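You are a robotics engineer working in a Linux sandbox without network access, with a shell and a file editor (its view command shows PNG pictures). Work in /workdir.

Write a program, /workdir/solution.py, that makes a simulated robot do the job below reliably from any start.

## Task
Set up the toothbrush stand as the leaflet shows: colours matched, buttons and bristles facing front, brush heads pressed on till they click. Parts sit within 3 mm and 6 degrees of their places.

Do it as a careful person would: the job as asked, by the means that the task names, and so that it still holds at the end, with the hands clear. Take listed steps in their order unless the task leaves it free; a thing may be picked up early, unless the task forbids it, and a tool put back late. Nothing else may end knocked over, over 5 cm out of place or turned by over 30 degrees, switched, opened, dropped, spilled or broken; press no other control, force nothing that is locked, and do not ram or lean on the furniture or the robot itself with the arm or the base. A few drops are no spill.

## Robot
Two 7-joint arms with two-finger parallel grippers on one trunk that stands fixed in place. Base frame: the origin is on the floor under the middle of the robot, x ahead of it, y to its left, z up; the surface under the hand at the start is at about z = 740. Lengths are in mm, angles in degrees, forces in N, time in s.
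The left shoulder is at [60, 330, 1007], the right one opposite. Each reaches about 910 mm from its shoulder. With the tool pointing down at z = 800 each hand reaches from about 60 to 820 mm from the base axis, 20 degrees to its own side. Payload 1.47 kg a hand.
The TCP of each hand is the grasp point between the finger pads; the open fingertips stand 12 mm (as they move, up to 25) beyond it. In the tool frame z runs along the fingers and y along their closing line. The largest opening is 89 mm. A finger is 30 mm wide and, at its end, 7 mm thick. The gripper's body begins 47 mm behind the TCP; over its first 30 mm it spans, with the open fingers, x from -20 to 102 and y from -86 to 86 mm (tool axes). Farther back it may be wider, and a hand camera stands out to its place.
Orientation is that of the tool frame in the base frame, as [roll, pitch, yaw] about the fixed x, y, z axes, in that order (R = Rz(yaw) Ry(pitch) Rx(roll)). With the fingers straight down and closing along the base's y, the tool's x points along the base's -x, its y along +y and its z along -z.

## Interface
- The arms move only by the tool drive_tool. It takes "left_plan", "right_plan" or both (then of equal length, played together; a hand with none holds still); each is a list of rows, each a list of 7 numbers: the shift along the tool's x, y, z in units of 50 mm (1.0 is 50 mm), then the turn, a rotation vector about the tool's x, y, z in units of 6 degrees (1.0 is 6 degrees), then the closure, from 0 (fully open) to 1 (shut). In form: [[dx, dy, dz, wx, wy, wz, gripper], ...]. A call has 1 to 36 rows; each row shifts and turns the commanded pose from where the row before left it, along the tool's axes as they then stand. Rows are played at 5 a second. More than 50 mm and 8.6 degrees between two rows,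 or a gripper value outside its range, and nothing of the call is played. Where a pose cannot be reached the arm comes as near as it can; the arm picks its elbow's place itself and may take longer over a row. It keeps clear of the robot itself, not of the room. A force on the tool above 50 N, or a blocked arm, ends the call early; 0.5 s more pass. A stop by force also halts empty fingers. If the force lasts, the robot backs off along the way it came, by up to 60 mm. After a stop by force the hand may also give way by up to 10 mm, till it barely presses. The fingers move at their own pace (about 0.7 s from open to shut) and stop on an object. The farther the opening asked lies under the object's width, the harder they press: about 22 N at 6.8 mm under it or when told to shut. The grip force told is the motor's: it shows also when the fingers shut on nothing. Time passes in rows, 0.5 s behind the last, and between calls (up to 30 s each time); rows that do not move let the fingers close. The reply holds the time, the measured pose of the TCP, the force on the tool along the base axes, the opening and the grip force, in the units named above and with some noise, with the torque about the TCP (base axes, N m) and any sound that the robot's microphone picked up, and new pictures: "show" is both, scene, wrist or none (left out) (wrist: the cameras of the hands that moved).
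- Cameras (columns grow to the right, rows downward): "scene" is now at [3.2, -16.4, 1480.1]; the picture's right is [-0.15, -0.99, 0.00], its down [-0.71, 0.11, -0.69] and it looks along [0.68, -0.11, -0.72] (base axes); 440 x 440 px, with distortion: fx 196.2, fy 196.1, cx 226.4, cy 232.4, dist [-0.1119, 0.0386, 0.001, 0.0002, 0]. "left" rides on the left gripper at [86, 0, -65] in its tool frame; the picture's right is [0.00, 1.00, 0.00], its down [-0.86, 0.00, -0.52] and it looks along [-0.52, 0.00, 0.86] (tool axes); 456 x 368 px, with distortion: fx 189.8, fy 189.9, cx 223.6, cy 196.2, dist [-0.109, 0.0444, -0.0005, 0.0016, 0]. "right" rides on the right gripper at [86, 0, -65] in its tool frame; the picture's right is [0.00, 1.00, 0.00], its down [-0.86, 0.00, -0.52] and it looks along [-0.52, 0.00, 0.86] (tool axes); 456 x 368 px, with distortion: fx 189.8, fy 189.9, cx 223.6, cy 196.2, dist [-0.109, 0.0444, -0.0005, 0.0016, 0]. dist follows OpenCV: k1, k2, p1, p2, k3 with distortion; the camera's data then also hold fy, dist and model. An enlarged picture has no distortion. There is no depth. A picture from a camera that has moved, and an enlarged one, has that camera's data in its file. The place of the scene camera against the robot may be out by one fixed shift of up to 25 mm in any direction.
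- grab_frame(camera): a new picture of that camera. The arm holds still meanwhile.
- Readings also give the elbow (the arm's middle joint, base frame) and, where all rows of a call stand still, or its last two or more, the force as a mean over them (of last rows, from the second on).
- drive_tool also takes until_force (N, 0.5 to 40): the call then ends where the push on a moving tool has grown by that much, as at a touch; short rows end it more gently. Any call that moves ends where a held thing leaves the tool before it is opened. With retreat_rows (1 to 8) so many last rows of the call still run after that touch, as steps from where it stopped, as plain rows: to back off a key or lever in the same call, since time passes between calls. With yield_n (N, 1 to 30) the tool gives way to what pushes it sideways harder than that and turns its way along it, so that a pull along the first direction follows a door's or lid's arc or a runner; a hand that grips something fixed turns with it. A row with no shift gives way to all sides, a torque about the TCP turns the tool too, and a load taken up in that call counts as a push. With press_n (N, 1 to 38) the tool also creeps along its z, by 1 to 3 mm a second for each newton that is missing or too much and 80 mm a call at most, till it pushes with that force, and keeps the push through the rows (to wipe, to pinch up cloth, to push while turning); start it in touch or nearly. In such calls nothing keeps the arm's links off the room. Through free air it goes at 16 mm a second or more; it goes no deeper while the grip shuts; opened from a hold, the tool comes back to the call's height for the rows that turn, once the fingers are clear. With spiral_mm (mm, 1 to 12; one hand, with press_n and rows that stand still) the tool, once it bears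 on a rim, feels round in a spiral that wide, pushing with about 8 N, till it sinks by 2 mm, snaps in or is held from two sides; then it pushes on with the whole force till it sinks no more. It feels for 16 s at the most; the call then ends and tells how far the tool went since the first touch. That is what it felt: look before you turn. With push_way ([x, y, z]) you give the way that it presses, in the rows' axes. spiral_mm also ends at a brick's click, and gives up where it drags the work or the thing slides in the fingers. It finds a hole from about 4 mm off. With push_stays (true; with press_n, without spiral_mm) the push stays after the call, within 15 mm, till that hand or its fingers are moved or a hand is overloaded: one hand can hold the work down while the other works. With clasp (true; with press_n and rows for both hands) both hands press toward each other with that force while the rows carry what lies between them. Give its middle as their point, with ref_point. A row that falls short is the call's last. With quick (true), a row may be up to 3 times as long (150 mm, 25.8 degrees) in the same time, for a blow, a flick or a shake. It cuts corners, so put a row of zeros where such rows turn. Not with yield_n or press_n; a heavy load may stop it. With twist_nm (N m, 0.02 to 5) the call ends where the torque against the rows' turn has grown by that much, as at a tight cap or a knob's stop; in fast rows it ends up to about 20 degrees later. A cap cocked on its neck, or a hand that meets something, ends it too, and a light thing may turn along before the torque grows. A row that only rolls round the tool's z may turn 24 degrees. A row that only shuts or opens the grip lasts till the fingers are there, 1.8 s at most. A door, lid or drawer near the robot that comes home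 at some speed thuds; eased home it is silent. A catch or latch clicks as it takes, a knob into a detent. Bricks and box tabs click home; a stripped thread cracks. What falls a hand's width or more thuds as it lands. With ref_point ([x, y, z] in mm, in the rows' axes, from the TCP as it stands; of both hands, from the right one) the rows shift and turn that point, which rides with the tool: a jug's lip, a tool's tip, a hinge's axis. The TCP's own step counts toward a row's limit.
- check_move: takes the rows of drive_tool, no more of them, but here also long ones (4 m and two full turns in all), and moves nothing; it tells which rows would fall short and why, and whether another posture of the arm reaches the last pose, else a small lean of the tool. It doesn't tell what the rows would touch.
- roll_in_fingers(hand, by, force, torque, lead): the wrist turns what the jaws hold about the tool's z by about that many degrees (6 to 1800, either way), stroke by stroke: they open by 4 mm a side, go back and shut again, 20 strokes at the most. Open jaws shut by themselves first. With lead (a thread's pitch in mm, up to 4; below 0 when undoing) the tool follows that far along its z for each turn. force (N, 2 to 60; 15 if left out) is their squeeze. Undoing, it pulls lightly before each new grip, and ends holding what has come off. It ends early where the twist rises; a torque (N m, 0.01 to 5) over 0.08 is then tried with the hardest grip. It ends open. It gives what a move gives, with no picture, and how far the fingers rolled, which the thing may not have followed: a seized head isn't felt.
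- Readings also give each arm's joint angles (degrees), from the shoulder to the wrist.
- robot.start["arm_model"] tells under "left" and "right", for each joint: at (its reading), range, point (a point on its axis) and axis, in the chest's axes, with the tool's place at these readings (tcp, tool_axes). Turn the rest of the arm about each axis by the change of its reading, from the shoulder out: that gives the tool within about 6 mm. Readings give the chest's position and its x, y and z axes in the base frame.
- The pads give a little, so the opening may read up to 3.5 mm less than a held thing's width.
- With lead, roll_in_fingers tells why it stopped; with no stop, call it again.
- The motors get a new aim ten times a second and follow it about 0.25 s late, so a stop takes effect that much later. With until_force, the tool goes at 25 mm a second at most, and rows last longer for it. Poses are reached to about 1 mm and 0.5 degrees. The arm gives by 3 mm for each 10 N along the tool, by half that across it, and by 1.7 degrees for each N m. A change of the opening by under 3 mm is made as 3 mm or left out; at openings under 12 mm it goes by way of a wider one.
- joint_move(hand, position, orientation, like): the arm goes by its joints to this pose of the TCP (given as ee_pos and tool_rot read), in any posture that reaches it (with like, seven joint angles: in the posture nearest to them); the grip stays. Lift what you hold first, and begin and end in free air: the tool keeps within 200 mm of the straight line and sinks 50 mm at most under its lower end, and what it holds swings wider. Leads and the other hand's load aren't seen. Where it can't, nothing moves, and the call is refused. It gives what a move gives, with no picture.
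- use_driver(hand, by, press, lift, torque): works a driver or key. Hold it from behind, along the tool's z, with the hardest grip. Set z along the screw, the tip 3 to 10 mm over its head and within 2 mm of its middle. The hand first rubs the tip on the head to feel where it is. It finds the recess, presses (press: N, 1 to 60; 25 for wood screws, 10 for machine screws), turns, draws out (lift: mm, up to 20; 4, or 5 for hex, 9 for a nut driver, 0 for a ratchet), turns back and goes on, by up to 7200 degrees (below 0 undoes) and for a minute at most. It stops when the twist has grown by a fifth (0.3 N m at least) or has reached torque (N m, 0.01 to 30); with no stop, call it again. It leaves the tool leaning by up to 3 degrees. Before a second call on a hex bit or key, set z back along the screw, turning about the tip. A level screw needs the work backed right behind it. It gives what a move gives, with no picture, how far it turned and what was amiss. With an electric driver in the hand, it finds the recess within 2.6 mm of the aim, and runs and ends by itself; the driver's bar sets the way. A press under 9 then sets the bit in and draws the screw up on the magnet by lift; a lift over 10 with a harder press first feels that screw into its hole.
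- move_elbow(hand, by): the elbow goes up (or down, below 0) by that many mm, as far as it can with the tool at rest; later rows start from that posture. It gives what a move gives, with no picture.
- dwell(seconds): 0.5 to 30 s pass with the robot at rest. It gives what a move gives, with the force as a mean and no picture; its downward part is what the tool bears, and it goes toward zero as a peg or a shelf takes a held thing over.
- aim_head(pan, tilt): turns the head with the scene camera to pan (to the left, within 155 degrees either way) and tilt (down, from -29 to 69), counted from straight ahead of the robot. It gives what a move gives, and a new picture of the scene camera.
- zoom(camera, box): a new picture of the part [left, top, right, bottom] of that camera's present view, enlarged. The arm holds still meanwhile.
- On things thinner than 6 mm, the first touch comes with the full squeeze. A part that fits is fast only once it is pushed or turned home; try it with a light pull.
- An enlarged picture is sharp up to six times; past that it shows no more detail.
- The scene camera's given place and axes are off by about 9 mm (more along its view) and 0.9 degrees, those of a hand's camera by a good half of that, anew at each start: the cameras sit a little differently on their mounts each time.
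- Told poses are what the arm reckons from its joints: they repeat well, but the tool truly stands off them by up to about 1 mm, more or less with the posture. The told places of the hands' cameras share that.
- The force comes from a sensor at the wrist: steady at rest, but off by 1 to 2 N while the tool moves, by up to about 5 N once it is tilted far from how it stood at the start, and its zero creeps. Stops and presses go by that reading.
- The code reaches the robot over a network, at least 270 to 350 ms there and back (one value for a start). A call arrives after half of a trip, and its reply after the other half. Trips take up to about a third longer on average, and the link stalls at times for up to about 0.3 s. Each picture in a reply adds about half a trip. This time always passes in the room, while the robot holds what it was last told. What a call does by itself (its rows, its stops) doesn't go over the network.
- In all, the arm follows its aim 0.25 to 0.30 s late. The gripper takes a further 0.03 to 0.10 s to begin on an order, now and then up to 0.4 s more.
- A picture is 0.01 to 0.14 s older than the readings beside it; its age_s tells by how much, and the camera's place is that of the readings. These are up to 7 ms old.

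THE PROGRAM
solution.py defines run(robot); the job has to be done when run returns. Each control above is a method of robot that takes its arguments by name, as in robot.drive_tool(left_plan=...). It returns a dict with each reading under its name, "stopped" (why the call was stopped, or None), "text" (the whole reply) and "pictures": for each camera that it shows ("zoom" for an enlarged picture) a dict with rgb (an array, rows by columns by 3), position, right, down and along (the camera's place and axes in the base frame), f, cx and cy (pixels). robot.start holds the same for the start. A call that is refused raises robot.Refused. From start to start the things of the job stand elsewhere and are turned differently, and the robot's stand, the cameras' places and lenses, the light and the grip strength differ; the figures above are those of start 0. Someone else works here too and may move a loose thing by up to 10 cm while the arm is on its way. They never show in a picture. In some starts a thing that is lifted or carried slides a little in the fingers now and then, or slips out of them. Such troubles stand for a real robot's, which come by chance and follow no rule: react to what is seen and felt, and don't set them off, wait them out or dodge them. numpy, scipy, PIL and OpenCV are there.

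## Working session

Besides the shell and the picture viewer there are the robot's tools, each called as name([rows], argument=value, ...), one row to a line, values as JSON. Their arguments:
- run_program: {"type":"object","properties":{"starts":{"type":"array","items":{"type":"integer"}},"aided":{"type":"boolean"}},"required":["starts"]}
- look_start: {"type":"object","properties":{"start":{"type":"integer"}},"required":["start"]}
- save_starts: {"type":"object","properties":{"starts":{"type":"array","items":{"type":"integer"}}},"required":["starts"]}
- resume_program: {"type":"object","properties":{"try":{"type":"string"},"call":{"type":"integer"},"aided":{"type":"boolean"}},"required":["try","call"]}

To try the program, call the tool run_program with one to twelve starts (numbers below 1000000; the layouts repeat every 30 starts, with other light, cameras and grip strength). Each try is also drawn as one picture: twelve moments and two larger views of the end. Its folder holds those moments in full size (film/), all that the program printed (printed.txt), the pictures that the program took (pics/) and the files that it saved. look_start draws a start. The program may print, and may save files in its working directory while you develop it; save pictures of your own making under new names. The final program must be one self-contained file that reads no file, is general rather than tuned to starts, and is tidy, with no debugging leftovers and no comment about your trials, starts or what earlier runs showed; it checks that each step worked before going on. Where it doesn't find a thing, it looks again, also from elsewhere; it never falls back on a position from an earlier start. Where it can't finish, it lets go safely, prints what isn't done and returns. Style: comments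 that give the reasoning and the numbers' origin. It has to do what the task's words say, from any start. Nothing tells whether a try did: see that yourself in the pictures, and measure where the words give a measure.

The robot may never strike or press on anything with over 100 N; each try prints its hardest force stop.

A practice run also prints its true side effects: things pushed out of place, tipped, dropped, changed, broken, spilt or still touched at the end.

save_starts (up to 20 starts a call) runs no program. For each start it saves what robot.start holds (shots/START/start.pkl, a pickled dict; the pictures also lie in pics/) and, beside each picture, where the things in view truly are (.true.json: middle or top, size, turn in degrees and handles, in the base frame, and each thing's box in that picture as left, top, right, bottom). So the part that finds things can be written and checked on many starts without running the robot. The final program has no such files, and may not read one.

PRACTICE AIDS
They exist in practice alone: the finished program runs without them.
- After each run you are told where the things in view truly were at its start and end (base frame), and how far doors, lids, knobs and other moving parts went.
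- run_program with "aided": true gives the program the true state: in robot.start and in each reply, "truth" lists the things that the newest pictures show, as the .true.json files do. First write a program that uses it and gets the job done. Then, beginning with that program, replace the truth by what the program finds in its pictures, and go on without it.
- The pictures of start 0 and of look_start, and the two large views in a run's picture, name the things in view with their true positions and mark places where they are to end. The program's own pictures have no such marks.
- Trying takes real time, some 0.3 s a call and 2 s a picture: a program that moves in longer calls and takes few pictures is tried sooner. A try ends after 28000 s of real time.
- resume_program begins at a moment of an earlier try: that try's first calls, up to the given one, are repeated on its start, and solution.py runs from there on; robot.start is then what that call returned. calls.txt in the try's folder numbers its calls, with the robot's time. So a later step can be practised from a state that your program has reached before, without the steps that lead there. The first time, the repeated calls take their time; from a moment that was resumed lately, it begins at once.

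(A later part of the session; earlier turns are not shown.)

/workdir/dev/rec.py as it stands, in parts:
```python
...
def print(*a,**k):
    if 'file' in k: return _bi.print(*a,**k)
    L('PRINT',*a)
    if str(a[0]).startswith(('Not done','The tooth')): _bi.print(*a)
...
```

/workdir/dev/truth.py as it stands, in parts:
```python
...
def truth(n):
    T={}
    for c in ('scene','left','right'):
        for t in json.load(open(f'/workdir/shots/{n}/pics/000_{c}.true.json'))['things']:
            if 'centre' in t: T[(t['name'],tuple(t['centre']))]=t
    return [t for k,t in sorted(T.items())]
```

```bash
cd /workdir && cat src/h_job.py src/i_run.py
```

```text
# ---------------------------------------------------------------- the job: grips

GAP = 12.0               # how far short of its first touch a carried part stops


class Planner(Finder):
    def floor(self, part, pose):
        """The height of the surface that the fingers must not touch beside the part."""
        bottom = self.lowest(part.pieces, pose)
        return bottom if abs(bottom - STAND_TOP) < 4 else min(bottom, TRAY)

    def grasp(self, part, contact, attitude, width, bite):
        """The tool's pose in the part's frame, raised where the fingers would touch down."""
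        tool = shift(*carry(part.pose, contact)) @ attitude @ shift(z=bite - finger_reach(width))
        lift = self.floor(part, part.pose) + 0.7 - self.lowest(finger_pieces(width), tool)
        return inverse(part.pose) @ shift(z=max(lift, 0)) @ tool

    def crowding(self, tool, opening, cloud):
        """A cost for the hand's lack of room at a pose and on the way up from it."""
        hand = hand_pieces(round(opening))
        over_table = abs(tool[1, 3] - self.stand[1, 3]) < 60          # no tray lies before the stand
        if self.lowest(hand[2:], tool) < (TABLE + 8 if over_table else RIMS - 3):
            return np.inf
        room = min(self.room(hand, shift(z=up) @ tool, cloud) for up in (0, 15, 30, 50, 75, 100, 130))
        return 4 * ramp(room, 8, 0.5) if room > 0.5 else np.inf

    def plan(self, part, moves, opening):
        """Of the (cost, grasp, goals) moves, each goal a (cost, pose) pair, the easiest that
        an arm can make with room for its hand at both ends: (arm, grasp, goal), or None."""
        cloud = self.cloud(part, part.host)
        options = []
        for arm in self.arms:
            for index, (cost, grasp, goals) in enumerate(moves):
                pick = part.pose @ grasp
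                above = placed_at(pick, (*pick[:2, 3], max(CRUISE, pick[2, 3])))
                cost += arm.strain(pick) / 2 + arm.strain(above) + 0.7 * (arm.sign != part.side)
                if cost < np.inf and self.room(HAND, grasp, part.cloud) > 3:
                    for extra, goal in goals:
                        place = goal @ grasp
                        extra += abs(arm.roll(place) - arm.roll(pick)) / 200 + arm.strain(shift(z=35) @ place)
                        heapq.heappush(options, (cost + extra, len(options), False, arm, index, goal))
        at_pick, count, refusals = {}, len(options), 0
        while options and options[0][0] < np.inf and refusals < 12:
            cost, _, roomy, arm, index, goal = heapq.heappop(options)
            grasp = moves[index][1]
            pick, place = part.pose @ grasp, goal @ grasp
            if not roomy:        # the dear check is made only when the option's turn has come
                if index not in at_pick:
                    at_pick[index] = self.crowding(pick, opening, cloud)
                if at_pick[index] < np.inf:
                    count += 1
                    cost += at_pick[index] + self.crowding(place, opening, cloud)
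                    heapq.heappush(options, (cost, count, True, arm, index, goal))
                continue
            self.make_way(arm)
            if abs(arm.joints[2]) > 75 or refusals == 4:
                self.straighten(arm)
            way = [shift(z=up) @ pose for pose, up in ((pick, 100), (pick, 0), (pick, 60), (place, 50), (place, 0))]
            if arm.can_follow(*way):
                return arm, grasp, goal
            refusals += 1
        return None

    def plan_home(self, part):
        period = 15 if not part.period else part.alike
        goals = [(0.0, self.seat(part) @ turn(z=yaw)) for yaw in range(0, 360, period)]
        attitude = placed_at(part.pose, (0, 0, 0))
        moves = [(cost + abs(tilt) / 10, self.grasp(part, part.contact, attitude @ facing(yaw, tilt), part.width, part.bite), goals)
                 for yaw, cost in part.grips.items() for tilt in range(-24, 25, 8)]
        return self.plan(part, moves, part.width + part.leeway + 2)

    def free_spots(self, part):
        """(cost, point) pairs on the bare table before the stand, clear of the pan's tab."""
        cloud = self.cloud(part)
        spots = carry(self.stand, [(x, y, TABLE - STAND_TOP) for x in (-105, -135) for y in (0, -50, 50)])
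        return [(2 * ramp(gap, 70, 30) + k / 20, spot) for k, spot in enumerate(spots)
                for gap in [norm(cloud[:, :2] - spot[:2]).min()] if gap > 30]

    def spot_goals(self, part, attitude, step=30):
        return [(cost, shift(*spot) @ part.grounded(turn(z=yaw) @ attitude))
                for cost, spot in self.free_spots(part) for yaw in range(0, 360, step)]

    def plan_stand_up(self, part):
        """A quarter turn about the closing line, with the hand tilted one way before and the
        other way after it. Where that is out of reach, the part is first laid elsewhere.
        Also returns the width across the grip."""
        axis = part.pose[:3, 2]
        attitude = placed_at(part.pose, (0, 0, 0))
        lying = lean_of(part.pose) < 135
        headings = [np.degrees(np.arctan2(axis[1], axis[0]))] if lying else yaw_of(part.pose) + np.arange(0, 360, 90)
        for quarter in (True, False):
            moves, widths = [], []
            for heading in headings:
                closing = turn(z=heading)[:3, 1]
                angle = 0 if not quarter else lean_of(part.pose) if lying else 90
                goals = self.spot_goals(part, turn(*-angle * closing) @ attitude)
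                band = part.cloud[np.abs(part.cloud[:, 2] - part.waist) < 12]
                widths.append(np.ptp(carry(attitude, band) @ closing))
                for tilt in range(-16, 17, 8):
                    for flip in (0, 180):
                        tool = facing(heading, tilt + (45 - angle) * quarter) @ turn(z=flip)
                        grasp = self.grasp(part, (0, 0, part.waist), tool, widths[-1], 9.0)
                        # After the turn the fingers must not reach below the part either.
                        sunk = TABLE + 0.7 - self.lowest(finger_pieces(widths[-1]), goals[0][1] @ grasp)
                        grasp = inverse(goals[0][1]) @ shift(z=max(sunk, 0)) @ goals[0][1] @ grasp
                        moves.append((abs(tilt - 3) / 20, grasp, goals))
            choice = self.plan(part, moves, max(widths) + 14)
            if choice:
                return *choice, max(widths)
        raise Setback("it lies where no grip has room")


# ---------------------------------------------------------------- the job: steps

class Job(Planner):
    def approach(self, arm, part, grasp, opening, wary):
        """Looks at the part from just above the grip. True if it lies as planned for."""
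        planned = part.pose
        tool = planned @ grasp
        top = carry(planned, part.points)[:, 2].max()
        above = shift(z=top + 18 - self.lowest(finger_pieces(opening), tool)) @ tool
        arm.closure = 1 - opening / FULL_OPENING
        if wary:
            self.travel(arm, placed_at(above, (*above[:2, 3], max(above[2, 3], self.route(arm, above)[-2][2, 3]))))
            if not self.all_in_place(arm, planned[:3, 3]):
                self.survey_near(planned[:3, 3])
                if not part.sure or apart(planned, part.pose, part.middle)[0] > 10:
                    raise Setback("it has been moved")
                return False
        self.travel(arm, above)
        views = [arm.look(carry(planned, part.points), 14)]
        if not self.confirm(part, views, reach=5.0):
            raise Setback("it is no longer where it was")
        self.settle(part, views)
        self.ground(part, views[0])
        distance, angle = apart(planned, part.pose, grasp[:3, 3])
        return distance < 6 and angle < 12

    def pick(self, arm, part, grasp, width):
        tool = part.pose @ grasp
        self.follow(arm, [placed_at(tool, (*tool[:2, 3], arm.aim[2, 3] - 5))])
        stopped = arm.move(tool, step=4, until_force=4)
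        if stopped and arm.tool[2, 3] - tool[2, 3] > 2.5:
            part.sure = False
            raise Setback("the fingers met something")
        arm.grip(0)
        if abs(arm.opening - width) > 3.5 + width / 20:
            part.sure = False
            raise Setback("the fingers closed on something else")
        held = inverse(arm.tool) @ part.pose
        arm.load, arm.held = part, shift(y=-carry(held, part.contact)[1]) @ held   # the fingers centre it
        part.pose, part.sure = None, False

    def in_hand(self, arm, view, jolted=False):
        """Measures the held part again. One view hardly tells a slide from a swing; a
        hanging part slides, and swings only if it has met something."""
        part = arm.load
        about = placed_at(turn(z=yaw_of(view.tool)), carry(view.tool, (0, 0, finger_reach(arm.opening) - 8)))
        swing = 3.0 if jolted or isinstance(part, Pan) else 0.3
        spreads = (1.0 if swing > 1 else 0.3, 0.2, 3, 0.3, swing, 2 if isinstance(part, Handle) else 0.2)
        best, held = 0.0, arm.held
        for slide, angle in ((0, 0), (5, 0), (10, 0), (16, 0), (2, 8), (2, -8), (10, 8), (10, -8)):
            start = about @ shift(z=-slide) @ turn(y=angle) @ inverse(about) @ view.tool @ arm.held
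            wider = np.maximum(spreads, (0, 0, 0, 0, abs(angle) / 2, 0))
            pose, found = fit(part.pieces, start, [view], wider, 3, self.others(), about)
            # A large change needs better evidence than a small one.
            if found > (max(best + 0.15, 0.55) if slide else 0.35):
                best, held = found, inverse(view.tool) @ pose
            if best > 0.75:
                break
        arm.held = held

    def aim_at_seat(self, arm, part, goal, jolted):
        """Measures the held part and its place in one picture, so that the errors of arm and
        camera drop out. Returns the tool's pose that puts the part in its place."""
        pose = arm.tool @ arm.held
        lower = part.points[part.points[:, 2] < part.contact[2] + 10]
        mouth = shift(*-part.travel * self.way(part)) @ goal
        points = np.vstack([carry(pose, lower), carry(pose, [part.contact]), mouth[:3, 3]]
                           + ([goal[:3, 3] - 12 * UP] if part.host else []))
        view = arm.look(points, 12 if part.host else 22)
        self.in_hand(arm, view, jolted)
        others = self.others(part.host) + [(part.pieces, view.tool @ arm.held)]
        if part.host:
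            host = part.host
            about = placed_at(host.pose, goal[:3, 3])
            pose, found = fit(host.pieces, host.pose, [view], (1.5, 1.5, 0.2, 0.2, 0.2, 0.5), 2.5, others, about)
            if found > 0.3:
                host.pose = pose
            seat = self.seat(part)
        else:
            about = shift(*mouth[:3, 3])
            stand, found = fit(self.top, self.stand, [view], (0.7, 0.7, 0.1, 0.01, 0.01, 0.1), 1.5, others, about)
            seat = self.seat(part, stand if found > 0.3 else self.stand)
        spin = yaw_of(view.tool @ arm.held) - yaw_of(seat)
        spin -= wrap(spin, part.alike) if part.period else 0
        return seat @ turn(z=spin) @ inverse(arm.held)

    def way(self, part):
        return self.stand[:3, :3] @ part.way

    def insert(self, arm, part, goal):
        for attempt, offset in enumerate(part.tries):
            if attempt in (0, 1, 5):
                seated = self.aim_at_seat(arm, part, goal, jolted=attempt > 0)
            tool = shift(*offset) @ seated
            # Corrections under 0.7 mm are ignored by an arm at rest, so they are made on the way.
            for gap in (8, 5, 2):
                self.follow(arm, [shift(*-(part.travel + gap) * self.way(part)) @ tool], step=5, trust=0.5)
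            if self.push_home(arm, part, tool):
                return
        self.stand_sure = False
        raise Setback("it does not go in")

    def push_home(self, arm, part, seated):
        """Feeds the held part in until the tool is at `seated` and returns True, or backs out."""
        way = self.way(part)

        def remaining():
            return (seated[:3, 3] - arm.tool[:3, 3]) @ way

        before, outside = np.inf, remaining() > part.travel
        while 1.5 < remaining() < before - 1.5:              # a brush with the wall may stop it too
            before = remaining()
            self.check_hold(arm, arm.move(shift(*part.excess * way) @ seated, step=1.0, until_force=part.push))
        if isinstance(part, Head):
            # The shaft binds 12.5 mm short of home. A head that sinks freely has missed it.
            if (7 if outside else -np.inf) < remaining() < 15:
                self.click(arm, part, seated)
                return True
        elif remaining() < part.slack:
            return True
        self.follow(arm, [shift(*-(part.travel + GAP - remaining()) * way) @ arm.aim], step=8)
        return False

    def click(self, arm, head, seated):
        """Presses harder each time until the catch is heard; a needlessly hard press makes the
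        stand chatter. Arm and fingers give 0.65 mm for each newton."""
        arm.heard = ""
        for force in (14, 19, 25):
            goal = shift(z=-5 - 0.8 * force) @ seated
            step = norm(goal[:3, 3] - arm.aim[:3, 3]) / 35                # in a single call
            self.check_hold(arm, arm.move(goal, step=step, until_force=force))
            if "snap" in arm.heard or "click" in arm.heard:
                break
        self.twist(arm, head)

    def twist(self, arm, part):
        """Turns the held part in its seat to face front. A handle turns with its head."""
        pose = arm.tool @ arm.held
        spin = turn(z=-self.heading_error(part, pose))
        if isinstance(part, Head):
            part.host.pose = part.host.pose @ spin
        self.follow(arm, [pose @ spin @ inverse(pose) @ arm.aim])

    def check_hold(self, arm, stopped):
        if stopped and DROPPED in stopped:
            raise Setback(stopped)

    def release(self, arm, leeway):
        """Lets go, rises and looks whether the part has stayed as it was held."""
        part = arm.load
        part.pose, part.sure = arm.tool @ arm.held, True
        arm.load = None
        arm.grip(arm.opening + leeway)
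        top = carry(part.pose, part.points)[:, 2].max()
        rise = top + 18 - self.lowest(finger_pieces(arm.opening), arm.tool)
        self.follow(arm, [shift(z=rise) @ arm.aim], step=15)
        view = self.look_at_stand(arm) if isinstance(part, Pan) else arm.look(carry(part.pose, part.points), 14)
        if not self.confirm(part, [view]):
            part.upset = True
            raise Setback("it did not stay")

    def set_down(self, arm, goal):
        """Carries the held part to a resting pose on the table and lowers it till it bears."""
        part = arm.load
        self.travel(arm, shift(z=22) @ goal @ inverse(arm.held))
        self.in_hand(arm, arm.look(carry(arm.tool @ arm.held, part.points), 12))
        tool = goal @ inverse(arm.held)
        self.follow(arm, [shift(z=10) @ tool], step=10)
        self.check_hold(arm, arm.move(shift(z=-4) @ tool, step=1.0, until_force=2.5))
        arm.held = inverse(arm.tool) @ placed_at(goal, (arm.tool @ arm.held)[:3, 3])
        self.release(arm, 16)

    def heading_error(self, part, pose):
        return wrap(yaw_of(pose) - yaw_of(self.stand), part.alike) if part.period else 0.0

    def is_seated(self, part):
        """A part that is short of its seat stands off along its way there by 5 mm or more,
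        unless it is the pan."""
        if not part.sure or lean_of(part.pose) > 4.5:
            return False
        off = self.seat(part)[:3, 3] - part.pose[:3, 3]
        return off @ self.way(part) < (2.4 if isinstance(part, Pan) else 3.5) and norm(np.cross(off, self.way(part))) < 3

    def at_home(self, part):
        return self.is_seated(part) and abs(self.heading_error(part, part.pose)) < part.askew

    def stand_up(self, part):
        for attempt in range(4):
            arm, grasp, goal, width = self.plan_stand_up(part)
            if self.approach(arm, part, grasp, width + 12, wary=False):
                break
        self.pick(arm, part, grasp, width)
        self.set_down(arm, goal)

    def fetch(self, part):
        """Grips the part so that it can go home. Returns the arm and the pose it is to take."""
        for attempt in range(4):
            choice = self.plan_home(part)
            if choice is None:
                raise Setback("no grip suits both its place and its seat")
            arm, grasp, goal = choice
            if self.approach(arm, part, grasp, part.width + part.leeway, wary=attempt == 0):
                break
        self.pick(arm, part, grasp, part.width)
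        return arm, goal

    def bring_home(self, part):
        seated = self.is_seated(part) and isinstance(part, (Handle, Head, Hood, Tube))
        arm, goal = self.fetch(part)
        way, left = self.way(part), goal[:3, 3] - (arm.tool @ arm.held)[:3, 3]
        if seated:
            self.twist(arm, part)
        elif norm(np.cross(left, way)) < 3 and left @ way < part.travel - 2:     # it is part way in
            if not self.push_home(arm, part, shift(*(left @ way) * way) @ arm.tool):
                self.insert(arm, part, goal)
        else:
            self.travel(arm, shift(*-(part.travel + GAP) * way) @ goal @ inverse(arm.held))
            self.insert(arm, part, goal)
        self.release(arm, part.leeway)

    def put_aside(self, arm):
        pose = arm.tool @ arm.held
        attitude = turn(z=yaw_of(pose)) if lean_of(pose) < UPRIGHT else placed_at(pose, (0, 0, 0))
        goals = [(cost + arm.strain(goal @ inverse(arm.held)) + apart(goal, pose)[1] / 100, goal)
                 for cost, goal in self.spot_goals(arm.load, attitude)]
        self.set_down(arm, min(goals, key=lambda option: option[0])[1])

    def recover(self):
        """Empties and raises the hands after a setback."""
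        for arm in self.arms:
            part = arm.load
            if part and arm.opening > 3:
                self.attempt(part.name, self.put_aside, arm)
            if arm.load:
                part.pose, part.upset, arm.load = arm.tool @ arm.held, True, None
            if arm.closure == 1:
                arm.grip(arm.opening + 16)
            arm.move(shift(z=max(CRUISE - arm.tool[2, 3], 10)) @ arm.aim, step=15)

    def attempt(self, name, action, *arguments):
        """Runs an action and tells whether it went through. Fits to pictures that show too
        little end in a ValueError."""
        try:
            action(*arguments)
        except (Setback, self.robot.Refused, ValueError) as setback:
            print(f"{name}: {setback}")
            return False
        return True

    def advance(self, part):
        """Takes the next step that brings the part toward its place."""
        if not self.stand_sure:
            self.look_at_stand(self.busy_arm())
        elif not part.sure:
            self.find(part)
        elif part.upset or not (part.faced or lean_of(part.pose) > UPRIGHT):
            self.close_look(part)
            part.upset, part.faced = False, lean_of(part.pose) < UPRIGHT
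        elif lean_of(part.pose) > UPRIGHT:
            self.stand_up(part)
        elif not self.at_home(part):
            if part.hood and part.hood.done:
                part.hood.done = False
                self.put_aside(self.fetch(part.hood)[0])
            self.bring_home(part)
            if isinstance(part, Handle):         # its button may have been on the far side
                self.check(part)
        else:
            part.done = True

    def install(self, part):
        setbacks = 0
        for _ in range(30):
            if part.done or setbacks > 7:
                break
            if not self.attempt(part.name, self.advance, part):
                setbacks += 1
                self.recover()

    def review(self, part):
        """Checks a finished part and strikes it off if it is no longer in its place. Where
        a handle has merely turned under its head, the head is struck off instead."""
        if part.done and not (part.hood and part.hood.done) and self.attempt(part.name, self.check, part):
            if part.head and part.head.done and self.is_seated(part):
                part.head.done = self.at_home(part.head)
            else:
                part.done = self.at_home(part)

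    def work(self):
        for part in self.parts:
            if not part.done and isinstance(part, (Head, Hood)):
                self.review(part.host.host or part.host)
            for needed in part.bases() + [part]:
                try:
                    self.install(needed)
                except Lost as lost:
                    print(f"{needed.name}: {lost}")
                if not needed.done:
                    break

    def prepare(self):
        for arm in self.arms:
            self.follow(arm, [placed_at(arm.tool, (*arm.tool[:2, 3], 1080)), placed_at(arm.tool, arm.park[:3, 3])])
            arm.straighten()
        self.stand = self.find_stand(self.arms[0])
        for arm in self.arms[::-1]:
            self.calibrate(arm, first=arm is self.arms[1])
            self.survey(-10, 290 * arm.sign)
def run(robot):
    job = Job(robot)
    if any(job.attempt("getting ready", job.prepare) for _ in range(3)):
        for _ in range(3):
            job.work()
            for part in job.parts:
                job.review(part)
            if all(part.done for part in job.parts):
                break
        job.recover()
        for arm in job.arms:
            job.attempt("parking", job.straighten, arm)
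    undone = [part.name for part in job.parts if not part.done]
    print("Not done: " + ", ".join(undone) if undone else "The toothbrush stand is set up.")
```

```bash
cd /workdir && cat dev/rec.py dev/lib.py resume.py edit.py build.py; ls dev runs; cat dev/sm.py dev/lg.py dev/show.py dev/ms.py
```

```text
import pickle as _pickle, time as _time, traceback as _tb, copy as _copy, re as _re
np.set_printoptions(suppress=True,linewidth=200,precision=2)
_VIEWS=[]; _STATES=[]; _LOG=open('log.txt','w'); _G=dict(n=0,depth=0,truth=[],t=0,job=None)
def L(*a): print('  '*_G['depth']+' '.join(str(x) for x in a),file=_LOG,flush=True)
import builtins as _bi
def print(*a,**k):
    if 'file' in k: return _bi.print(*a,**k)
    L('PRINT',*a)
    if str(a[0]).startswith(('Not done','The tooth')): _bi.print(*a)
def six(p): return None if p is None else np.r_[p[:3,3],rotation_of(p)]
def _state():
    j=_G['job']
    return dict(stand=j.stand,parts=[(p.pose,p.sure,p.faced,p.done,p.upset) for p in j.parts],arms=[(a.mount,a.bias,j.parts.index(a.load) if a.load else None,a.held,a.tool,a.aim,a.opening,a.centring,a.offset.copy(),a.white.copy()) for a in j.arms])
_oldinit=View.__init__
def _init(self,picture,arm):
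    _oldinit(self,picture,arm); self.n=len(_VIEWS)
    _VIEWS.append(dict(pic={**picture,'rgb':cv2.imencode('.png',picture['rgb'])[1]},side=arm.side,tool=arm.tool.copy(),opening=arm.opening,mount=arm.mount.copy(),bias=arm.bias,white=arm.white.copy(),state=_state(),truth=_G['truth'],call=_G['n']))
    L('view',self.n,'call',_G['n'])
View.__init__=_init
def _save(**kw):
    j=_G['job']; _pickle.dump(dict(views=_VIEWS,mounts={a.side:a.mount for a in j.arms},stand=j.stand,final=_state(),states=_STATES,**kw),open('rec.pkl','wb'))
class _Proxy:
    def __init__(s,r): s.r=r; s.start=r.start; s.Refused=r.Refused
    def __getattr__(s,name):
        def call(**kw):
            _G['n']+=1
            if _G['n']>_G.get('calls',850): raise RuntimeError('too many calls')
            out=getattr(s.r,name)(**kw)
            _G['t']=out.get('t',_G['t'])
            if out.get('truth'):
                t=out['truth']; _G['truth']=t['things'] if isinstance(t,dict) else t
            if name=='check_move':
                if 'fall short' in out['text']: L('#',_G['n'],'check:',out['text'][:200].replace('\n',' | '))
            elif name!='zoom':
                side=kw.get('hand') or ('left' if 'left_plan' in kw else 'right')
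                opts={k:v for k,v in kw.items() if k in('until_force','press_n','spiral_mm')}
                extra=[l for l in out['text'].split('\n') if not _re.match(r'(t:|left_|right_|left joints|right joints|chest|head pan|stopped|truth|$)',l)]
                L('#',_G['n'],'t',_G['t'],name[:5],side[0],len(kw.get(side+'_plan',[])),opts or '',np.array(out[side+'_ee_pos']),'F',np.array(out[side+'_force']),'w',out[side+'_gripper_width'],_re.sub(r'\(\w+ hand\): the force on the tool changed.*|; the commanded.*','',out['stopped'] or ''),' | '.join(extra)[:300])
            return out
        return call
_NAMES={'pan':'drip pan','tube':'paste tube','timer':'sand timer','beaker':'beaker','handle':'toothbrush handle','ring':'name ring','head':'brush head','hood':'bristle hood'}
def _true(part,pose):
    if pose is None or not _G['truth']: return ''
    key=_NAMES[type(part).__name__.lower()]; c=carry(pose,part.middle)
    ts=[t for t in _G['truth'] if key in t['name'] and 'centre' in t]
    if not ts: return 'true: -'
    t=min(ts,key=lambda t:norm(np.array(t['centre'])-c))
    return 'mine-true %s dyaw %.1f tilt %s'%(c-t['centre'],wrap(yaw_of(pose)-t['yaw']-90),t['tilt'])
def _fmt(x):
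    if isinstance(x,np.ndarray) and x.shape==(4,4): return str(six(x))
    if isinstance(x,Part): return x.name
    if isinstance(x,Arm): return x.side
    if isinstance(x,View): return 'v%d'%x.n
    if isinstance(x,(list,tuple)): return '('+','.join(_fmt(y) for y in x[:5])+')'
    if isinstance(x,float): return '%.2f'%x
    return str(x)[:60]
def _trace(name,args=True,after=None):
    old=getattr(Job,name)
    def new(self,*a,**k):
        L('>',name,*([_fmt(x) for x in a] if args else [_fmt(x) for x in a if isinstance(x,(Part,Arm))])); _G['depth']+=1; t0=_time.process_time()
        try: out=old(self,*a,**k)
        except Exception as e:
            _G['depth']-=1; L('<',name,'RAISED',repr(e)); raise
        _G['depth']-=1; dt=_time.process_time()-t0
        extra=after(self,*a) if after else ''
        if out is not None or extra or dt>3: L('<',name,_fmt(out),extra,'cpu %.1f'%dt if dt>1 else '')
        return out
    setattr(Job,name,new)
def _pp(self,part,*a,**k):
    return '' if part.pose is None else 'pose %s yaw %.1f %s'%(six(part.pose),yaw_of(part.pose),_true(part,part.pose))
def _rel(self,part,*a):
    return '' if part.pose is None else 'off seat %s | off home %s'%(six(inverse(self.seat(part))@part.pose),six(inverse(self.stand@part.home)@part.pose))
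for _n,_a,_f in (('install',1,None),('find',1,None),('survey',1,None),('seek',0,_pp),('confirm',0,_pp),('approach',0,None),('pick',0,lambda s,arm,*a:'held %s'%six(arm.held)),
        ('in_hand',0,lambda s,arm,v,*a:'held %s %s'%(six(arm.held),_true(arm.load,v.tool@arm.held))),('aim_at_seat',0,None),('insert',0,None),('click',0,None),('release',0,None),('at_home',0,_rel),('plan',0,None),
        ('calibrate',1,lambda s,arm:'mount %s bias %s stand %s centring %.2f'%(six(arm.mount),six(arm.bias),six(s.stand),arm.centring[1,3])),('stand_up',0,None),('put_aside',0,None),('check',0,None),('review',0,None),('twist',0,None),('push_home',0,None),('recover',0,None),('inspect',0,None),('close_look',0,None),('all_in_place',0,None),('ground',0,_pp),('set_down',0,None),('straighten',0,None),('look_at_stand',0,lambda s,arm:str(six(s.stand)))):
    if hasattr(Job,_n): _trace(_n,_a,_f)
_oldfit=fit
def fit(*a,**k):
    pose,found=_oldfit(*a,**k); _G['found']=found
    if _G.get('fits'): L('fit',six(inverse(a[1])@pose),'%.2f'%found)
    return pose,found
def _loud(name):
    old=getattr(Job,name)
    def new(self,*a,**k):
        was=_G.get('fits'); _G['fits']=1
        try: return old(self,*a,**k)
        finally: _G['fits']=was
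    setattr(Job,name,new)
_loud('aim_at_seat'); _loud('confirm')
_oldjob=Job.__init__
def _jinit(self,robot): _G['job']=self; _oldjob(self,_Proxy(robot))
Job.__init__=_jinit
_oldinstall=Job.install
def _install(self,part):
    if part.done: return
    _STATES.append((part.name,_G['n'],_state(),[(a.closure,{k:v for k,v in a.lens.items() if k!='rgb'}) for a in self.arms])); return _oldinstall(self,part)
Job.install=_install
_oldsurvey=Job.survey
def _survey(self,*a):
    _G['surveys']=_G.get('surveys',0)+1
    if _G['surveys']>_G.get('max',12): raise RuntimeError('too many surveys')
    return _oldsurvey(self,*a)
Job.survey=_survey
_oldrun=globals().get('run')
def run(robot):
    try: _oldrun(robot)
    except Exception as e: _bi.print(repr(e)); L(_tb.format_exc())
    _save(); L('cpu',_time.process_time(),'t',_G['t'])
import glob,sys,pickle,time
sys.path.insert(0,'/workdir'); sys.path.insert(0,'/workdir/dev')
for _p in sorted(glob.glob('/workdir/src/*.py')): exec(compile(open(_p).read(),_p,'exec'))
from montage import montage
from truth import truth
np.set_printoptions(suppress=True,precision=2,linewidth=200)
class FakeArm:
    def __init__(s,side): s.side=side; s.load=None; s.mount=np.eye(4); s.bias=np.eye(4); s.centring=np.eye(4); s.offset=np.zeros(3); s.white=np.array([1.08,1,.92])
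    read=Arm.read
def old_views(run,arms):
    out=[]
    for s in pickle.load(open(f'/workdir/runs/{run}_start4/shots.pkl','rb')):
        a=arms[s['hand']]; a.read(s['r']); v=View(s['pic'],a); v.tag=s['tag']; out.append(v)
    return out
def draw(view,items,others=(),k=2,text=''):
    im=cv2.resize((np.clip(view.rgb,0,1)**.75*255).astype(np.uint8)[...,::-1].copy(),None,fx=k,fy=k,interpolation=cv2.INTER_CUBIC)
    for pieces,pose in items:
        o=Outline(pieces,pose,view,others)
        for p in view.pixels(o.points,o.local): cv2.circle(im,tuple(np.round(((p+.5)*k-.5)*16).astype(int)),16,(0,255,255),-1,cv2.LINE_AA,4)
    cv2.putText(im,text,(3,18),0,.6,(255,255,0),2)
    return im
def six(p): return np.r_[p[:3,3],rotation_of(p)]
class FakeRobot:
    Refused=KeyError
    def __init__(s,n=4): s.start=pickle.load(open(f'/workdir/shots/{n}/start.pkl','rb'))
def load(run,final_mount=True):
    d=pickle.load(open(glob.glob(f'/workdir/runs/{run}*/rec.pkl')[0],'rb'))
    sc=Scene(FakeRobot()) if 'Job' not in globals() else Job(FakeRobot())
    arms={a.side:a for a in sc.arms}; V=[]
    for h in arms: arms[h].mount=d['mounts'][h]
    sc.stand=d['stand']
    for h,a in arms.items():
        if 'white' in d['views'][0]: continue
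        a.white=np.ones(3); ws=[]
        for r in [r for r in d['views'][1:18] if r['side']==h][:5]:
            a.tool=r['tool']; a.bias=d['views'][17]['state']['arms'][int(h=='left')][1]; a.opening=r['opening']
            v=View({**r['pic'],'rgb':cv2.imdecode(r['pic']['rgb'],1)},a)
            w=np.median(sample(v.rgb,v.pixels(carry(d['views'][17]['state']['stand'],PLAIN_SPOTS))),0); ws.append(w/w.mean())
        a.white=np.mean(ws,0) if ws else np.array([1.08,1,.92])
    for r in d['views']:
        a=arms[r['side']]; a.white=r.get('white',a.white)
        if 'white' not in r: r['tool']=placed_at(r['tool'],r['tool'][:3,3]+carry(r['bias'],r['pic']['position'])-carry(r['tool']@inverse(r['state']['arms'][int(r['side']=='left')][7]) if len(r['state']['arms'][0])>7 else r['tool'],CAMERA_PLACE))
        a=arms[r['side']]; a.tool=r['tool']; a.bias=r.get('bias',np.eye(4)); a.opening=r['opening']; a.load=r['state']['arms'][int(r['side']=='left')][2] is not None
        v=View({**r['pic'],'rgb':cv2.imdecode(r['pic']['rgb'],1)},a); v.n=len(V); V.append(v)
    return sc,V,d
def restore(sc,st):
    sc.stand=st['stand']
    for p,s in zip(sc.parts,st['parts']): p.pose,p.sure,p.faced,p.done,p.upset=s[:5]
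    for a,s in zip(sc.arms,st['arms']):
        a.mount,a.bias,l,a.held,a.tool,a.aim,a.opening=s[:7]; a.load=None if l is None else sc.parts[l]
def show(run,ns,cols=2,width=700,overlay=True,out='tmp/t.png'):
    sc,V,d=load(run); ims=[]
    for n in ns:
        v=V[n]; st=d['views'][n]['state']
        nxt=d['views'][n+1]['state'] if n+1<len(V) else d['final']
        restore(sc,nxt if overlay=='after' else st)
        for a in sc.arms: a.mount=d['mounts'][a.side]
        items=[(p.pieces,p.pose) for p in sc.placed()]+[(sc.top,sc.stand)]
        if v.arm.load: items.append((v.arm.load.pieces,v.tool@v.arm.held))
        im=draw(v,items if overlay else [],[([STAND_BODY],sc.stand)],k=2,text=''); f=f'/tmp/v{n}.png'; cv2.imwrite(f,im); ims.append(f)
    import subprocess; subprocess.run(['python3','/workdir/montage.py','/workdir/'+out,str(cols),str(width)]+ims)
"""resume.py RUN 'part name' [extra dev files]: builds a solution.py that resumes at that part; prints the call number"""
import sys,pickle,base64,subprocess,glob
d=pickle.load(open(glob.glob(f'/workdir/runs/{sys.argv[1]}*/rec.pkl')[0],'rb'))
name,n,st,ex=[s for s in d['states'] if sys.argv[2] in s[0]][0]
open('/workdir/dev/_resume.py','w').write(f'''
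import base64 as _b64
_ST,_EX=_pickle.loads(_b64.b64decode({base64.b64encode(pickle.dumps((st,ex)))!r}))
_arminit=Arm.__init__
def _ainit(self,robot,side):
    robot.start.setdefault('pictures',{{}})[side]=dict(_EX[int(side=='left')][1],rgb=np.zeros((368,456,3))); _arminit(self,robot,side)
Arm.__init__=_ainit
def _prepare(self):
    self.stand=_ST['stand']; _G['n']={n}
    for p,s in zip(self.parts,_ST['parts']): p.pose,p.sure,p.faced,p.done,p.upset=s[:5]
    for a,s,e in zip(self.arms,_ST['arms'],_EX):
        a.mount,a.bias,l,a.held,a.tool,a.aim,a.opening=s[:7]; a.closure=e[0]; a.centring=s[7]; a.offset,a.white=s[8:10]
Job.prepare=_prepare
''')
subprocess.run(['python3','/workdir/build.py','dev/rec.py','dev/_resume.py']+sys.argv[3:]); print(name,'call',n)
def sub(f,a,b,c=1):
    f='/workdir/'+f; s=open(f).read(); assert a in s,(f,a); open(f,'w').write(s.replace(a,b,c))
def between(f,a,b,new):
    f='/workdir/'+f; s=open(f).read(); i=s.index(a); j=s.index(b,i) if b else len(s); open(f,'w').write(s[:i]+new+s[j:])
import sys,glob
parts=sorted(glob.glob('/workdir/src/*.py'))+['/workdir/'+a for a in sys.argv[1:]]
open('/workdir/solution.py','w').write('\n\n\n'.join(open(p).read().strip('\n') for p in parts)+'\n')
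dev:
_resume.py
base0.py
cal0.py
cal1.py
cal2.py
cal4.npy
cal4b.npy
cal_left.pkl
cal_right.pkl
col.py
ih.py
lg.py
lib.py
meas.py
ms.py
plansim.py
rec.py
s1.py
s2.py
s3.py
shape.py
show.py
sm.py
t1.py
t10.py
t11.py
t12.py
t13.py
t2.py
t3.py
t4.py
t5.py
t6.py
t7.py
t8.py
t9.py
tail_posture.py
tail_steps.py
tail_survey.py
truth.py
vis0.py

runs:
002_start1
003_start4
004_start4
005_start4
006_start4
007_start4
008_start4
009_start4
010_start0
010_start10
010_start3
011_start3
012_start3
013_start3
014_start3
015_start3
016_start3
017_start3
018_start0
018_start1
018_start2
018_start4
019_start0
019_start1
019_start10
019_start11
019_start13
019_start2
019_start4
019_start5
019_start6
019_start7
019_start8
019_start9
"""sm.py RUN...: one-line summaries"""
import sys,glob,re
for run in sys.argv[1:]:
  for f in sorted(glob.glob(f'/workdir/runs/{run}*/log.txt')):
    L=open(f).read().split('\n'); out=[]; cur=None
    for l in L:
        m=re.match(r'> (install|review) (.*)',l)
        if m and m.group(1)=='install':
            n=m.group(2).replace("handle's brush ",'').replace('name ','').split(); cur=[n[0][0]+n[-1][:4] if len(n)>1 and n[0] in('green','pink','blue') else n[-1][:4]]; out.append(cur)
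        if cur is None: continue
        for k,t in (('< push_home False','x'),('> twist','t'),('> survey','S'),('> stand_up','U'),('> close_look','c'),('> put_aside','A'),('left the tool w','!'),('> recover','R'),('heard: snap','*'),('thud','#'),('> pick','p'),('> straighten','~')):
            if k in l: cur.append(t)
    cal=[re.search(r'centring (\S+)',l).group(1) for l in L if 'centring' in l]
    print(f.split('/')[-2],cal,L[-2][:40],' '.join(c[0]+':'+''.join(c[1:]) for c in out))
"""lg.py RUN regex_start [n lines] [drop regex]: condensed log"""
import sys,glob,re
f=glob.glob(f'/workdir/runs/{sys.argv[1]}*/log.txt')[0]
L=open(f).read().split('\n')
k=int(sys.argv[5]) if len(sys.argv)>5 else 0
i=[i for i,l in enumerate(L) if re.search(sys.argv[2],l)][k]
drop=sys.argv[4] if len(sys.argv)>4 and sys.argv[4] else r'^\s*# \d+ t [\d.]+ (drive|joint) . \d+  \[[^\]]*\] F \[[^\]]*\] w [\d.]+\s*$|> (at_home|confirm|ground|in_hand|all_in|plan|seek|push_home|insert|aim_at|pick|release|approach)|< (ground|all_in|approach True|plan|pick|aim_at|push_home True)'
out=[]
for l in L[i:]:
    if re.search(drop,l): continue
    l=re.sub(r'pose \[[^\]]*\] ','',l); l=re.sub(r'\s+',' ',l.strip()).replace('[ ','[').replace("'until_force': ",'uf').replace("handle's brush ",'')
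    out.append(l[:150])
    if len(out)>=int(sys.argv[3]): break
print('\n'.join(out))
from lib import *
a=sys.argv; show(a[1],[int(x) for x in a[2].split(',')],int(a[3]) if len(a)>3 else 2,int(a[4]) if len(a)>4 else 700,{'0':False,'1':True,'2':'after'}[a[5] if len(a)>5 else '1'])
"""ms.py RUN:view:partname ...: overlay after measure, good points yellow, bad red"""
from lib import *
ims=[]
for arg in sys.argv[1:]:
    run,n,name=arg.split(':'); n=int(n); sc,V,d=load(run); v=V[n]; restore(sc,d['views'][n]['state'])
    p=[p for p in sc.parts if name in p.name][0]
    pose,found=sc.measure(p,p.pose,[v]); o=Outline(p.pieces,pose,v,sc.screens(p,pose)); off,s=o.edges(1.5)
    good=(s*(np.abs(off)<1.5*np.hypot(.35,.6/o.scale)[:,None])).max(1)
    im=draw(v,[],k=2,text='%.2f'%found)
    for q,g in zip(v.pixels(o.points,o.local),good): cv2.circle(im,tuple(np.round((q+.5)*2).astype(int)),2,(0,255,255) if g>.15 else (0,0,255),-1)
    f=f'/tmp/v{run}{n}.png'; cv2.imwrite(f,im); ims.append(f)
import subprocess; subprocess.run(['python3','/workdir/montage.py','/workdir/tmp/t.png',str(min(3,len(ims))),'520']+ims)
```

```bash
cd /workdir/dev && python3 sm.py 019; python3 lg.py 019_start13 'install sand timer' 110
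```

```text
019_start0 ['0.37', '0.24'] cpu 58.143093047 t 899.8 pan:p tube:p time:p beak:p ghand:p phand:p bhand:p gring:Sp pring:UpRSp bring:RSp ghead:p*t phead:p*t bhead:~p*t ghood:p#RSSSSSSS
019_start1 ['0.65', '0.47'] cpu 63.013489971 t 959.2 pan:p~ tube:p time:p beak:p ghand:p phand:p bhand:p gring:p pring:SSURSSp bring:p ghead:p*t phead:p*t bhead:~p*t ghood:p phood:~p bhood:p~R~~
019_start10 ['0.48', '0.58'] cpu 87.915502955 t 1171.3 pan:pxxxxx tube:~p time:p beak:p ghand:p phand:p bhand:pRSp gring:SRSpx pring:URSp bring:p ghead:p*t phead:p*t bhead:~p*t ghood:p phood:p bhood:~RSRSRSRSRSRSR
019_start11 ['0.06', '0.21'] cpu 85.433597945 t 1379.7 pan:p tube:p time:p beak:p ghand:p phand:p bhand:ppt gring:p pring:S~Spxx bring:p ghead:p*t phead:p*t bhead:p*t ghood:px~ phood:px bhood:RSp~ gring:pxxxxxxxxxxRARRRRRRR gring:RRRRRRRR gring:RRRRRRRR ghand:RRRRRRRR ghand:RRRRRRRR ghand:RR
019_start13 ['0.47', '0.20'] cpu 109.418515205 t 1515.4 pan:p tube:~p time:SSSUpUpUpcRS~p beak:RSp ghand:Sp phand:p bhand:p gring:RSp pring:p bring:p ghead:p*t phead:p*t bhead:p*t ghood:p phood:p bhood:p~ gring:pxxxxxx gring:SRSSURURURURURURUR bring:URURURURURURURUR gring:URURURURURURURUR bring:URURURURURURURUR gring:URURURURURURURUR bring:URURURURURURURUR
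019_start2 ['0.11', '0.08'] cpu 93.210443583 t 1313.1 pan:p~ tube:p time:p beak:p ghand:p phand:p bhand:ppt gring:Sp pring:URSSp bring:p ghead:p*t phead:p*t bhead:p*t ghood:p~ phood:p bhood:p tube:ptpppppppppppp gring:RSSURURURURURURUR gring:URURURURURURURUR gring:URURURURURURURUR tube:ptp gring:URURURUR
019_start4 ['1.14', '0.25'] cpu 60.955546502 t 884.0 pan:px~ tube:p time:p beak:p ghand:p phand:p bhand:p gring:p pring:p bring:p ghead:p*t phead:p*t bhead:p*t ghood:~p phood:~RSp bhood:p~R~~
019_start5 ['-0.01', '-0.15'] cpu 56.518613054 t 719.8 pan:pRSpRSpRSpRSpRSpRSpRSpR tube:p time:p beak:p ghand:pRSp phand:p bhand:p gring:RSRS
019_start6 ['-0.02', '-0.23'] cpu 63.099380343 t 948.1 pan:px tube:p time:p beak:p ghand:px phand:p bhand:ppt gring:p pring:SRUpRSSp bring:p ghead:p*t phead:~p*t bhead:p*t ghood:p phood:p bhood:~pxR~~
019_start7 ['0.16', '0.30'] cpu 62.323644595 t 936.4 pan:p tube:p time:p beak:RSp ghand:p phand:pRSp bhand:ppt gring:p pring:p bring:p ghead:p*t~ phead:p*t bhead:p*t ghood:p phood:p bhood:p~R~~
019_start8 ['0.30', '0.40'] cpu 62.754043834 t 953.9 pan:pRS~p tube:p time:p beak:p ghand:p phand:p bhand:ppt gring:Sp pring:p bring:p ghead:p*t phead:p*t bhead:p*t ghood:p~ phood:p bhood:pR~~
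019_start9 ['0.20', '0.92'] cpu 59.233982905 t 845.4 pan:p~ tube:p time:p beak:p ghand:p phand:p bhand:~p gring:p pring:p bring:p ghead:~p*t phead:p*t bhead:p*t ghood:~px phood:p bhood:px~R~~
> install sand timer
> find sand timer
> survey -10.00 -290.00 0
view 27 call 110
view 28 call 113
view 29 call 116
fit [0.01 0.01 -0.24 -0. 0. -0. ] 0.99
< confirm True yaw -0.0 mine-true [2.91 1.97 -1.84] dyaw -2.0 tilt 0
< seek False
> survey -10 -290 0
view 30 call 119
view 31 call 122
view 32 call 125
fit [0.15 0.01 0.16 -0. 0. -0. ] 0.99
< confirm True yaw -0.0 mine-true [3.06 1.98 -1.68] dyaw -2.0 tilt 0
< seek False
< seek False
< seek False
> survey -100 -480 0
view 33 call 128
view 34 call 131
view 35 call 134
< seek True yaw -0.0 mine-true [3.56 2.26 -0.9 ] dyaw -36.0 tilt 0
> stand_up sand timer
view 36 call 138
fit [-0.62 -0.79 -0.68 -1.07 0.02 0. ] 0.74
< confirm True yaw 180.0 mine-true [2.95 2.25 -0.21] dyaw 144.0 tilt 0
# 140 t 279.7 drive r 25 {uf4} [553.4 -409. 774.9] F [0.3 0.1 0. ] w 34.8
> set_down right
view 37 call 144
< in_hand None held [-46.87 0.21 -34.63 -28.93 29.05 -86.81] mine-true [0.51 0.86 -1.31] dyaw -45.4 tilt 89
# 146 t 294.4 drive r 14 {uf2.5} [432.9 -85.2 767.9] F [0.3 0.2 -0.2] w 23.6 stopped in row 12
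view 38 call 149
fit [2.75 3.42 0.37 2.43 0.41 0. ] 0.66
< confirm True yaw -89.8 mine-true [1.03 0.78 0.07] dyaw 90.2 tilt 90
> stand_up sand timer
view 39 call 153
fit [0.89 -3.29 0.65 -3.92 -0.33 0. ] 0.85
< confirm True yaw 90.3 mine-true [1.56 1.42 -0.3 ] dyaw -89.7 tilt 90
# 155 t 311.3 drive r 9 {uf4} [446.3 -81.6 768.3] F [0.4 0.1 0.1] w 36.4
> set_down right
view 40 call 159
< in_hand None held [68.98 -0.42 12.32 -67.46 -67.11 70.52] mine-true [1.68 1.21 -0.13] dyaw 92.0 tilt 86
# 161 t 320.4 drive r 14 {uf2.5} [446. -84.4 769.2] F [0.1 0.1 0.5] w 23.6 stopped in row 13
view 41 call 164
fit [-3.02 -4.68 0.11 -3.94 -0.17 0. ] 0.82
< confirm True yaw 90.5 mine-true [1.22 1.34 -0.09] dyaw -89.5 tilt 90
> stand_up sand timer
view 42 call 168
fit [0.12 1.5 0.66 1.06 0.06 0. ] 0.73
< confirm True yaw 91.1 mine-true [1.85 1.5 0.63] dyaw -88.9 tilt 90
# 170 t 332.9 drive r 10 {uf4} [455.6 -87.7 769.3] F [0.7 0.2 0. ] w 36.0
> set_down right
view 43 call 174
< in_hand None held [60.21 -0.36 52.26 -90.11 -89.88 52.81] mine-true [0.89 0.09 -0.29] dyaw -143.7 tilt 179
# 176 t 345.7 drive r 15 {uf2.5} [407. 6.9 818.4] F [0.8 -0.2 0.2] w 23.6 stopped in row 14
view 44 call 179
fit [0.35 -0.01 -0.41 0. 0. 0. ] 0.75
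< confirm True yaw 120.2 mine-true [0.96 -0.69 -0.55] dyaw -143.8 tilt 180
> close_look sand timer
view 45 call 183
view 46 call 186
fit [1.34 -1.23 1.05 -0. -0. -0. ] 0.58
< confirm False yaw 120.2 mine-true [0.96 -0.69 -0.55] dyaw -143.8 tilt 180
fit [1.34 -1.23 1.05 -0. -0. -0. ] 0.58
< confirm False yaw 120.2 mine-true [0.96 -0.69 -0.55] dyaw -143.8 tilt 180
< close_look RAISED Setback('it is no longer where it was')
PRINT sand timer: it is no longer where it was
> recover
> find sand timer
> survey -90.00 50.13 0
view 47 call 191
view 48 call 194
view 49 call 197
< seek True yaw -0.0 mine-true [1.41 1.27 -1.19] dyaw 96.0 tilt 180
< at_home False off seat [-167.58 26.09 -24.19 -0. -0. -0.22] | off home [-167.58 26.09 -24.19 -0. -0. -0.22]
> straighten right
view 50 call 204
view 51 call 207
fit [0.31 -0.93 0.45 0. -0. 0. ] 0.63
< confirm True yaw 0.0 mine-true [1.71 0.34 -0.74] dyaw 96.0 tilt 180
# 209 t 407.0 drive r 8 {uf4} [421.4 16.7 833.1] F [0.5 0.5 0.2] w 39.6
view 52 call 213
fit [0.03 -0.04 0.44 0.01 -0.01 0. ] 0.44
fit [0.04 -0.12 5.31 -0. -0.01 0. ] 0.43
fit [0.02 -0.15 2.23 -0.07 0. 0. ] 0.18
fit [0.13 -0.15 1.68 -0.06 -0.07 0. ] 0.17
fit [1.57 -5.37 2.62 -4.16 -1.21 -0. ] 0.29
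fit [-1.65 5.96 2.82 4.68 1.29 0.01] 0.53
fit [2.42 -8.59 2. -5.87 -1.63 -0.01] 0.15
fit [-1.06 3.39 2.65 2.5 0.77 0.01] 0.37
< in_hand None held [0.33 0.16 92.17 -109.27 -143.03 0.25] mine-true [1.83 1.99 0.43] dyaw 96.4 tilt 180
fit [0.79 0.21 -0.02 0. -0. 0.02] 1.00
# 217 t 421.5 drive r 23 {uf4.0} [589.5 -8. 855.8] F [0.2 0.2 0.3] w 23.6 stopped in row 23
view 53 call 220
fit [0.28 0.15 -0.46 -0.03 0.08 -0. ] 0.76
< confirm True yaw -14.6 mine-true [1.46 0.9 -0.63] dyaw 96.4 tilt 180
< at_home True off seat [0.31 0.08 -0.63 -0.02 0.09 -14.82] | off home [0.31 0.08 -0.63 -0.02 0.09 -14.82]
< install None cpu 6.9
> install beaker
< at_home False off seat [-69.04 -184.58 -38.17 -0.01 0.01 -0.22] | off home [-69.04 -184.58 -38.17 -0.01 0.01 -0.22]
view 54 call 224
view 55 call 227
fit [0.88 -2.63 -0.59 0. 0. -0. ] 0.09
< confirm False yaw -0.0 mine-true [63.06 -14.02 -1.68] dyaw 2.0 tilt 0
< approach RAISED Setback('it is no longer where it was')
PRINT beaker: it is no longer where it was
> recover
> find beaker
> survey -5.04 -238.58 0
```

```bash
cd /workdir/dev && cat truth.py; python3 -c "
from truth import truth
for t in truth(13): print(t)
" | cut -c1-200; ls ../runs/019_start13 ../shots
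```

```text
import json,numpy as np
def truth(n):
    T={}
    for c in ('scene','left','right'):
        for t in json.load(open(f'/workdir/shots/{n}/pics/000_{c}.true.json'))['things']:
            if 'centre' in t: T[(t['name'],tuple(t['centre']))]=t
    return [t for k,t in sorted(T.items())]
{'name': 'bristle hood', 'centre': [477.0, 175.0, 756.0], 'size': [16.0, 19.0, 25.0], 'yaw': -90.0, 'tilt': 0, 'foot_top_z': [744.0, 769.0], 'box': [332, 165, 347, 176]}
{'name': 'bristle hood', 'centre': [477.0, 335.0, 756.0], 'size': [16.0, 19.0, 25.0], 'yaw': -90.0, 'tilt': 0, 'foot_top_z': [744.0, 769.0], 'box': [393, 165, 410, 177]}
{'name': 'bristle hood', 'centre': [505.0, 252.0, 756.0], 'size': [16.0, 19.0, 25.0], 'yaw': -11.0, 'tilt': 0, 'foot_top_z': [744.0, 769.0], 'box': [357, 175, 373, 187]}
{'name': 'click-on brush head', 'centre': [543.0, 175.0, 780.0], 'size': [14.0, 18.0, 72.0], 'yaw': -90.0, 'tilt': 0, 'foot_top_z': [744.0, 816.0], 'box': [327, 190, 347, 209]}
{'name': 'click-on brush head', 'centre': [543.0, 255.0, 780.0], 'size': [14.0, 18.0, 72.0], 'yaw': -90.0, 'tilt': 0, 'foot_top_z': [744.0, 816.0], 'box': [355, 190, 378, 207]}
{'name': 'click-on brush head', 'centre': [543.0, 335.0, 780.0], 'size': [14.0, 18.0, 72.0], 'yaw': -90.0, 'tilt': 0, 'foot_top_z': [744.0, 816.0], 'box': [383, 189, 411, 207]}
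{'name': 'drip pan', 'centre': [434.0, -325.0, 751.0], 'size': [190.0, 84.0, 14.0], 'yaw': -90.0, 'tilt': 0, 'foot_top_z': [744.0, 758.0], 'box': [91, 135, 175, 172]}
{'name': 'mint paste tube', 'centre': [596.0, -292.0, 806.0], 'size': [41.0, 28.0, 125.0], 'yaw': 104.0, 'tilt': 0, 'foot_top_z': [744.0, 869.0], 'box': [145, 205, 164, 239]}
{'name': 'name ring', 'centre': [415.0, 175.0, 754.0], 'size': [17.0, 17.0, 5.0], 'yaw': -90.0, 'tilt': 0, 'foot_top_z': [751.0, 756.0], 'box': [342, 141, 351, 150]}
{'name': 'name ring', 'centre': [415.0, 255.0, 754.0], 'size': [17.0, 17.0, 5.0], 'yaw': -90.0, 'tilt': 0, 'foot_top_z': [751.0, 756.0], 'box': [374, 141, 384, 150]}
{'name': 'name ring', 'centre': [415.0, 335.0, 754.0], 'size': [17.0, 17.0, 5.0], 'yaw': -90.0, 'tilt': 0, 'foot_top_z': [751.0, 756.0], 'box': [407, 142, 418, 150]}
{'name': 'rinsing beaker', 'centre': [520.0, -274.0, 782.0], 'size': [56.0, 56.0, 75.0], 'yaw': -88.0, 'tilt': 0, 'foot_top_z': [744.0, 819.0], 'box': [140, 175, 172, 209]}
{'name': 'sand timer', 'centre': [553.0, -393.0, 787.0], 'size': [24.0, 24.0, 86.0], 'yaw': -54.0, 'tilt': 0, 'foot_top_z': [744.0, 830.0], 'box': [100, 193, 125, 218]}
{'name': 'toothbrush handle', 'centre': [615.0, 175.0, 821.0], 'size': [27.0, 27.0, 154.0], 'yaw': -75.0, 'tilt': 0, 'foot_top_z': [744.0, 898.0], 'box': [319, 212, 354, 256]}
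{'name': 'toothbrush handle', 'centre': [615.0, 255.0, 821.0], 'size': [27.0, 27.0, 154.0], 'yaw': -115.0, 'tilt': 0, 'foot_top_z': [744.0, 898.0], 'box': [347, 211, 388, 255]}
{'name': 'toothbrush handle', 'centre': [615.0, 335.0, 821.0], 'size': [27.0, 27.0, 154.0], 'yaw': -60.0, 'tilt': 0, 'foot_top_z': [744.0, 898.0], 'box': [373, 211, 424, 254]}
../runs/019_start13:
calls.txt
film
film.png
log.txt
pics
printed.txt
rec.pkl
solution.py

../shots:
0
1
10
11
12
13
14
2
3
4
5
6
7
8
9
```

```bash
cd /workdir/dev && python3 show.py 019_start13 27,28,29,33,34,35,36,45,53 3 520 0
```

```text
(no output)
```

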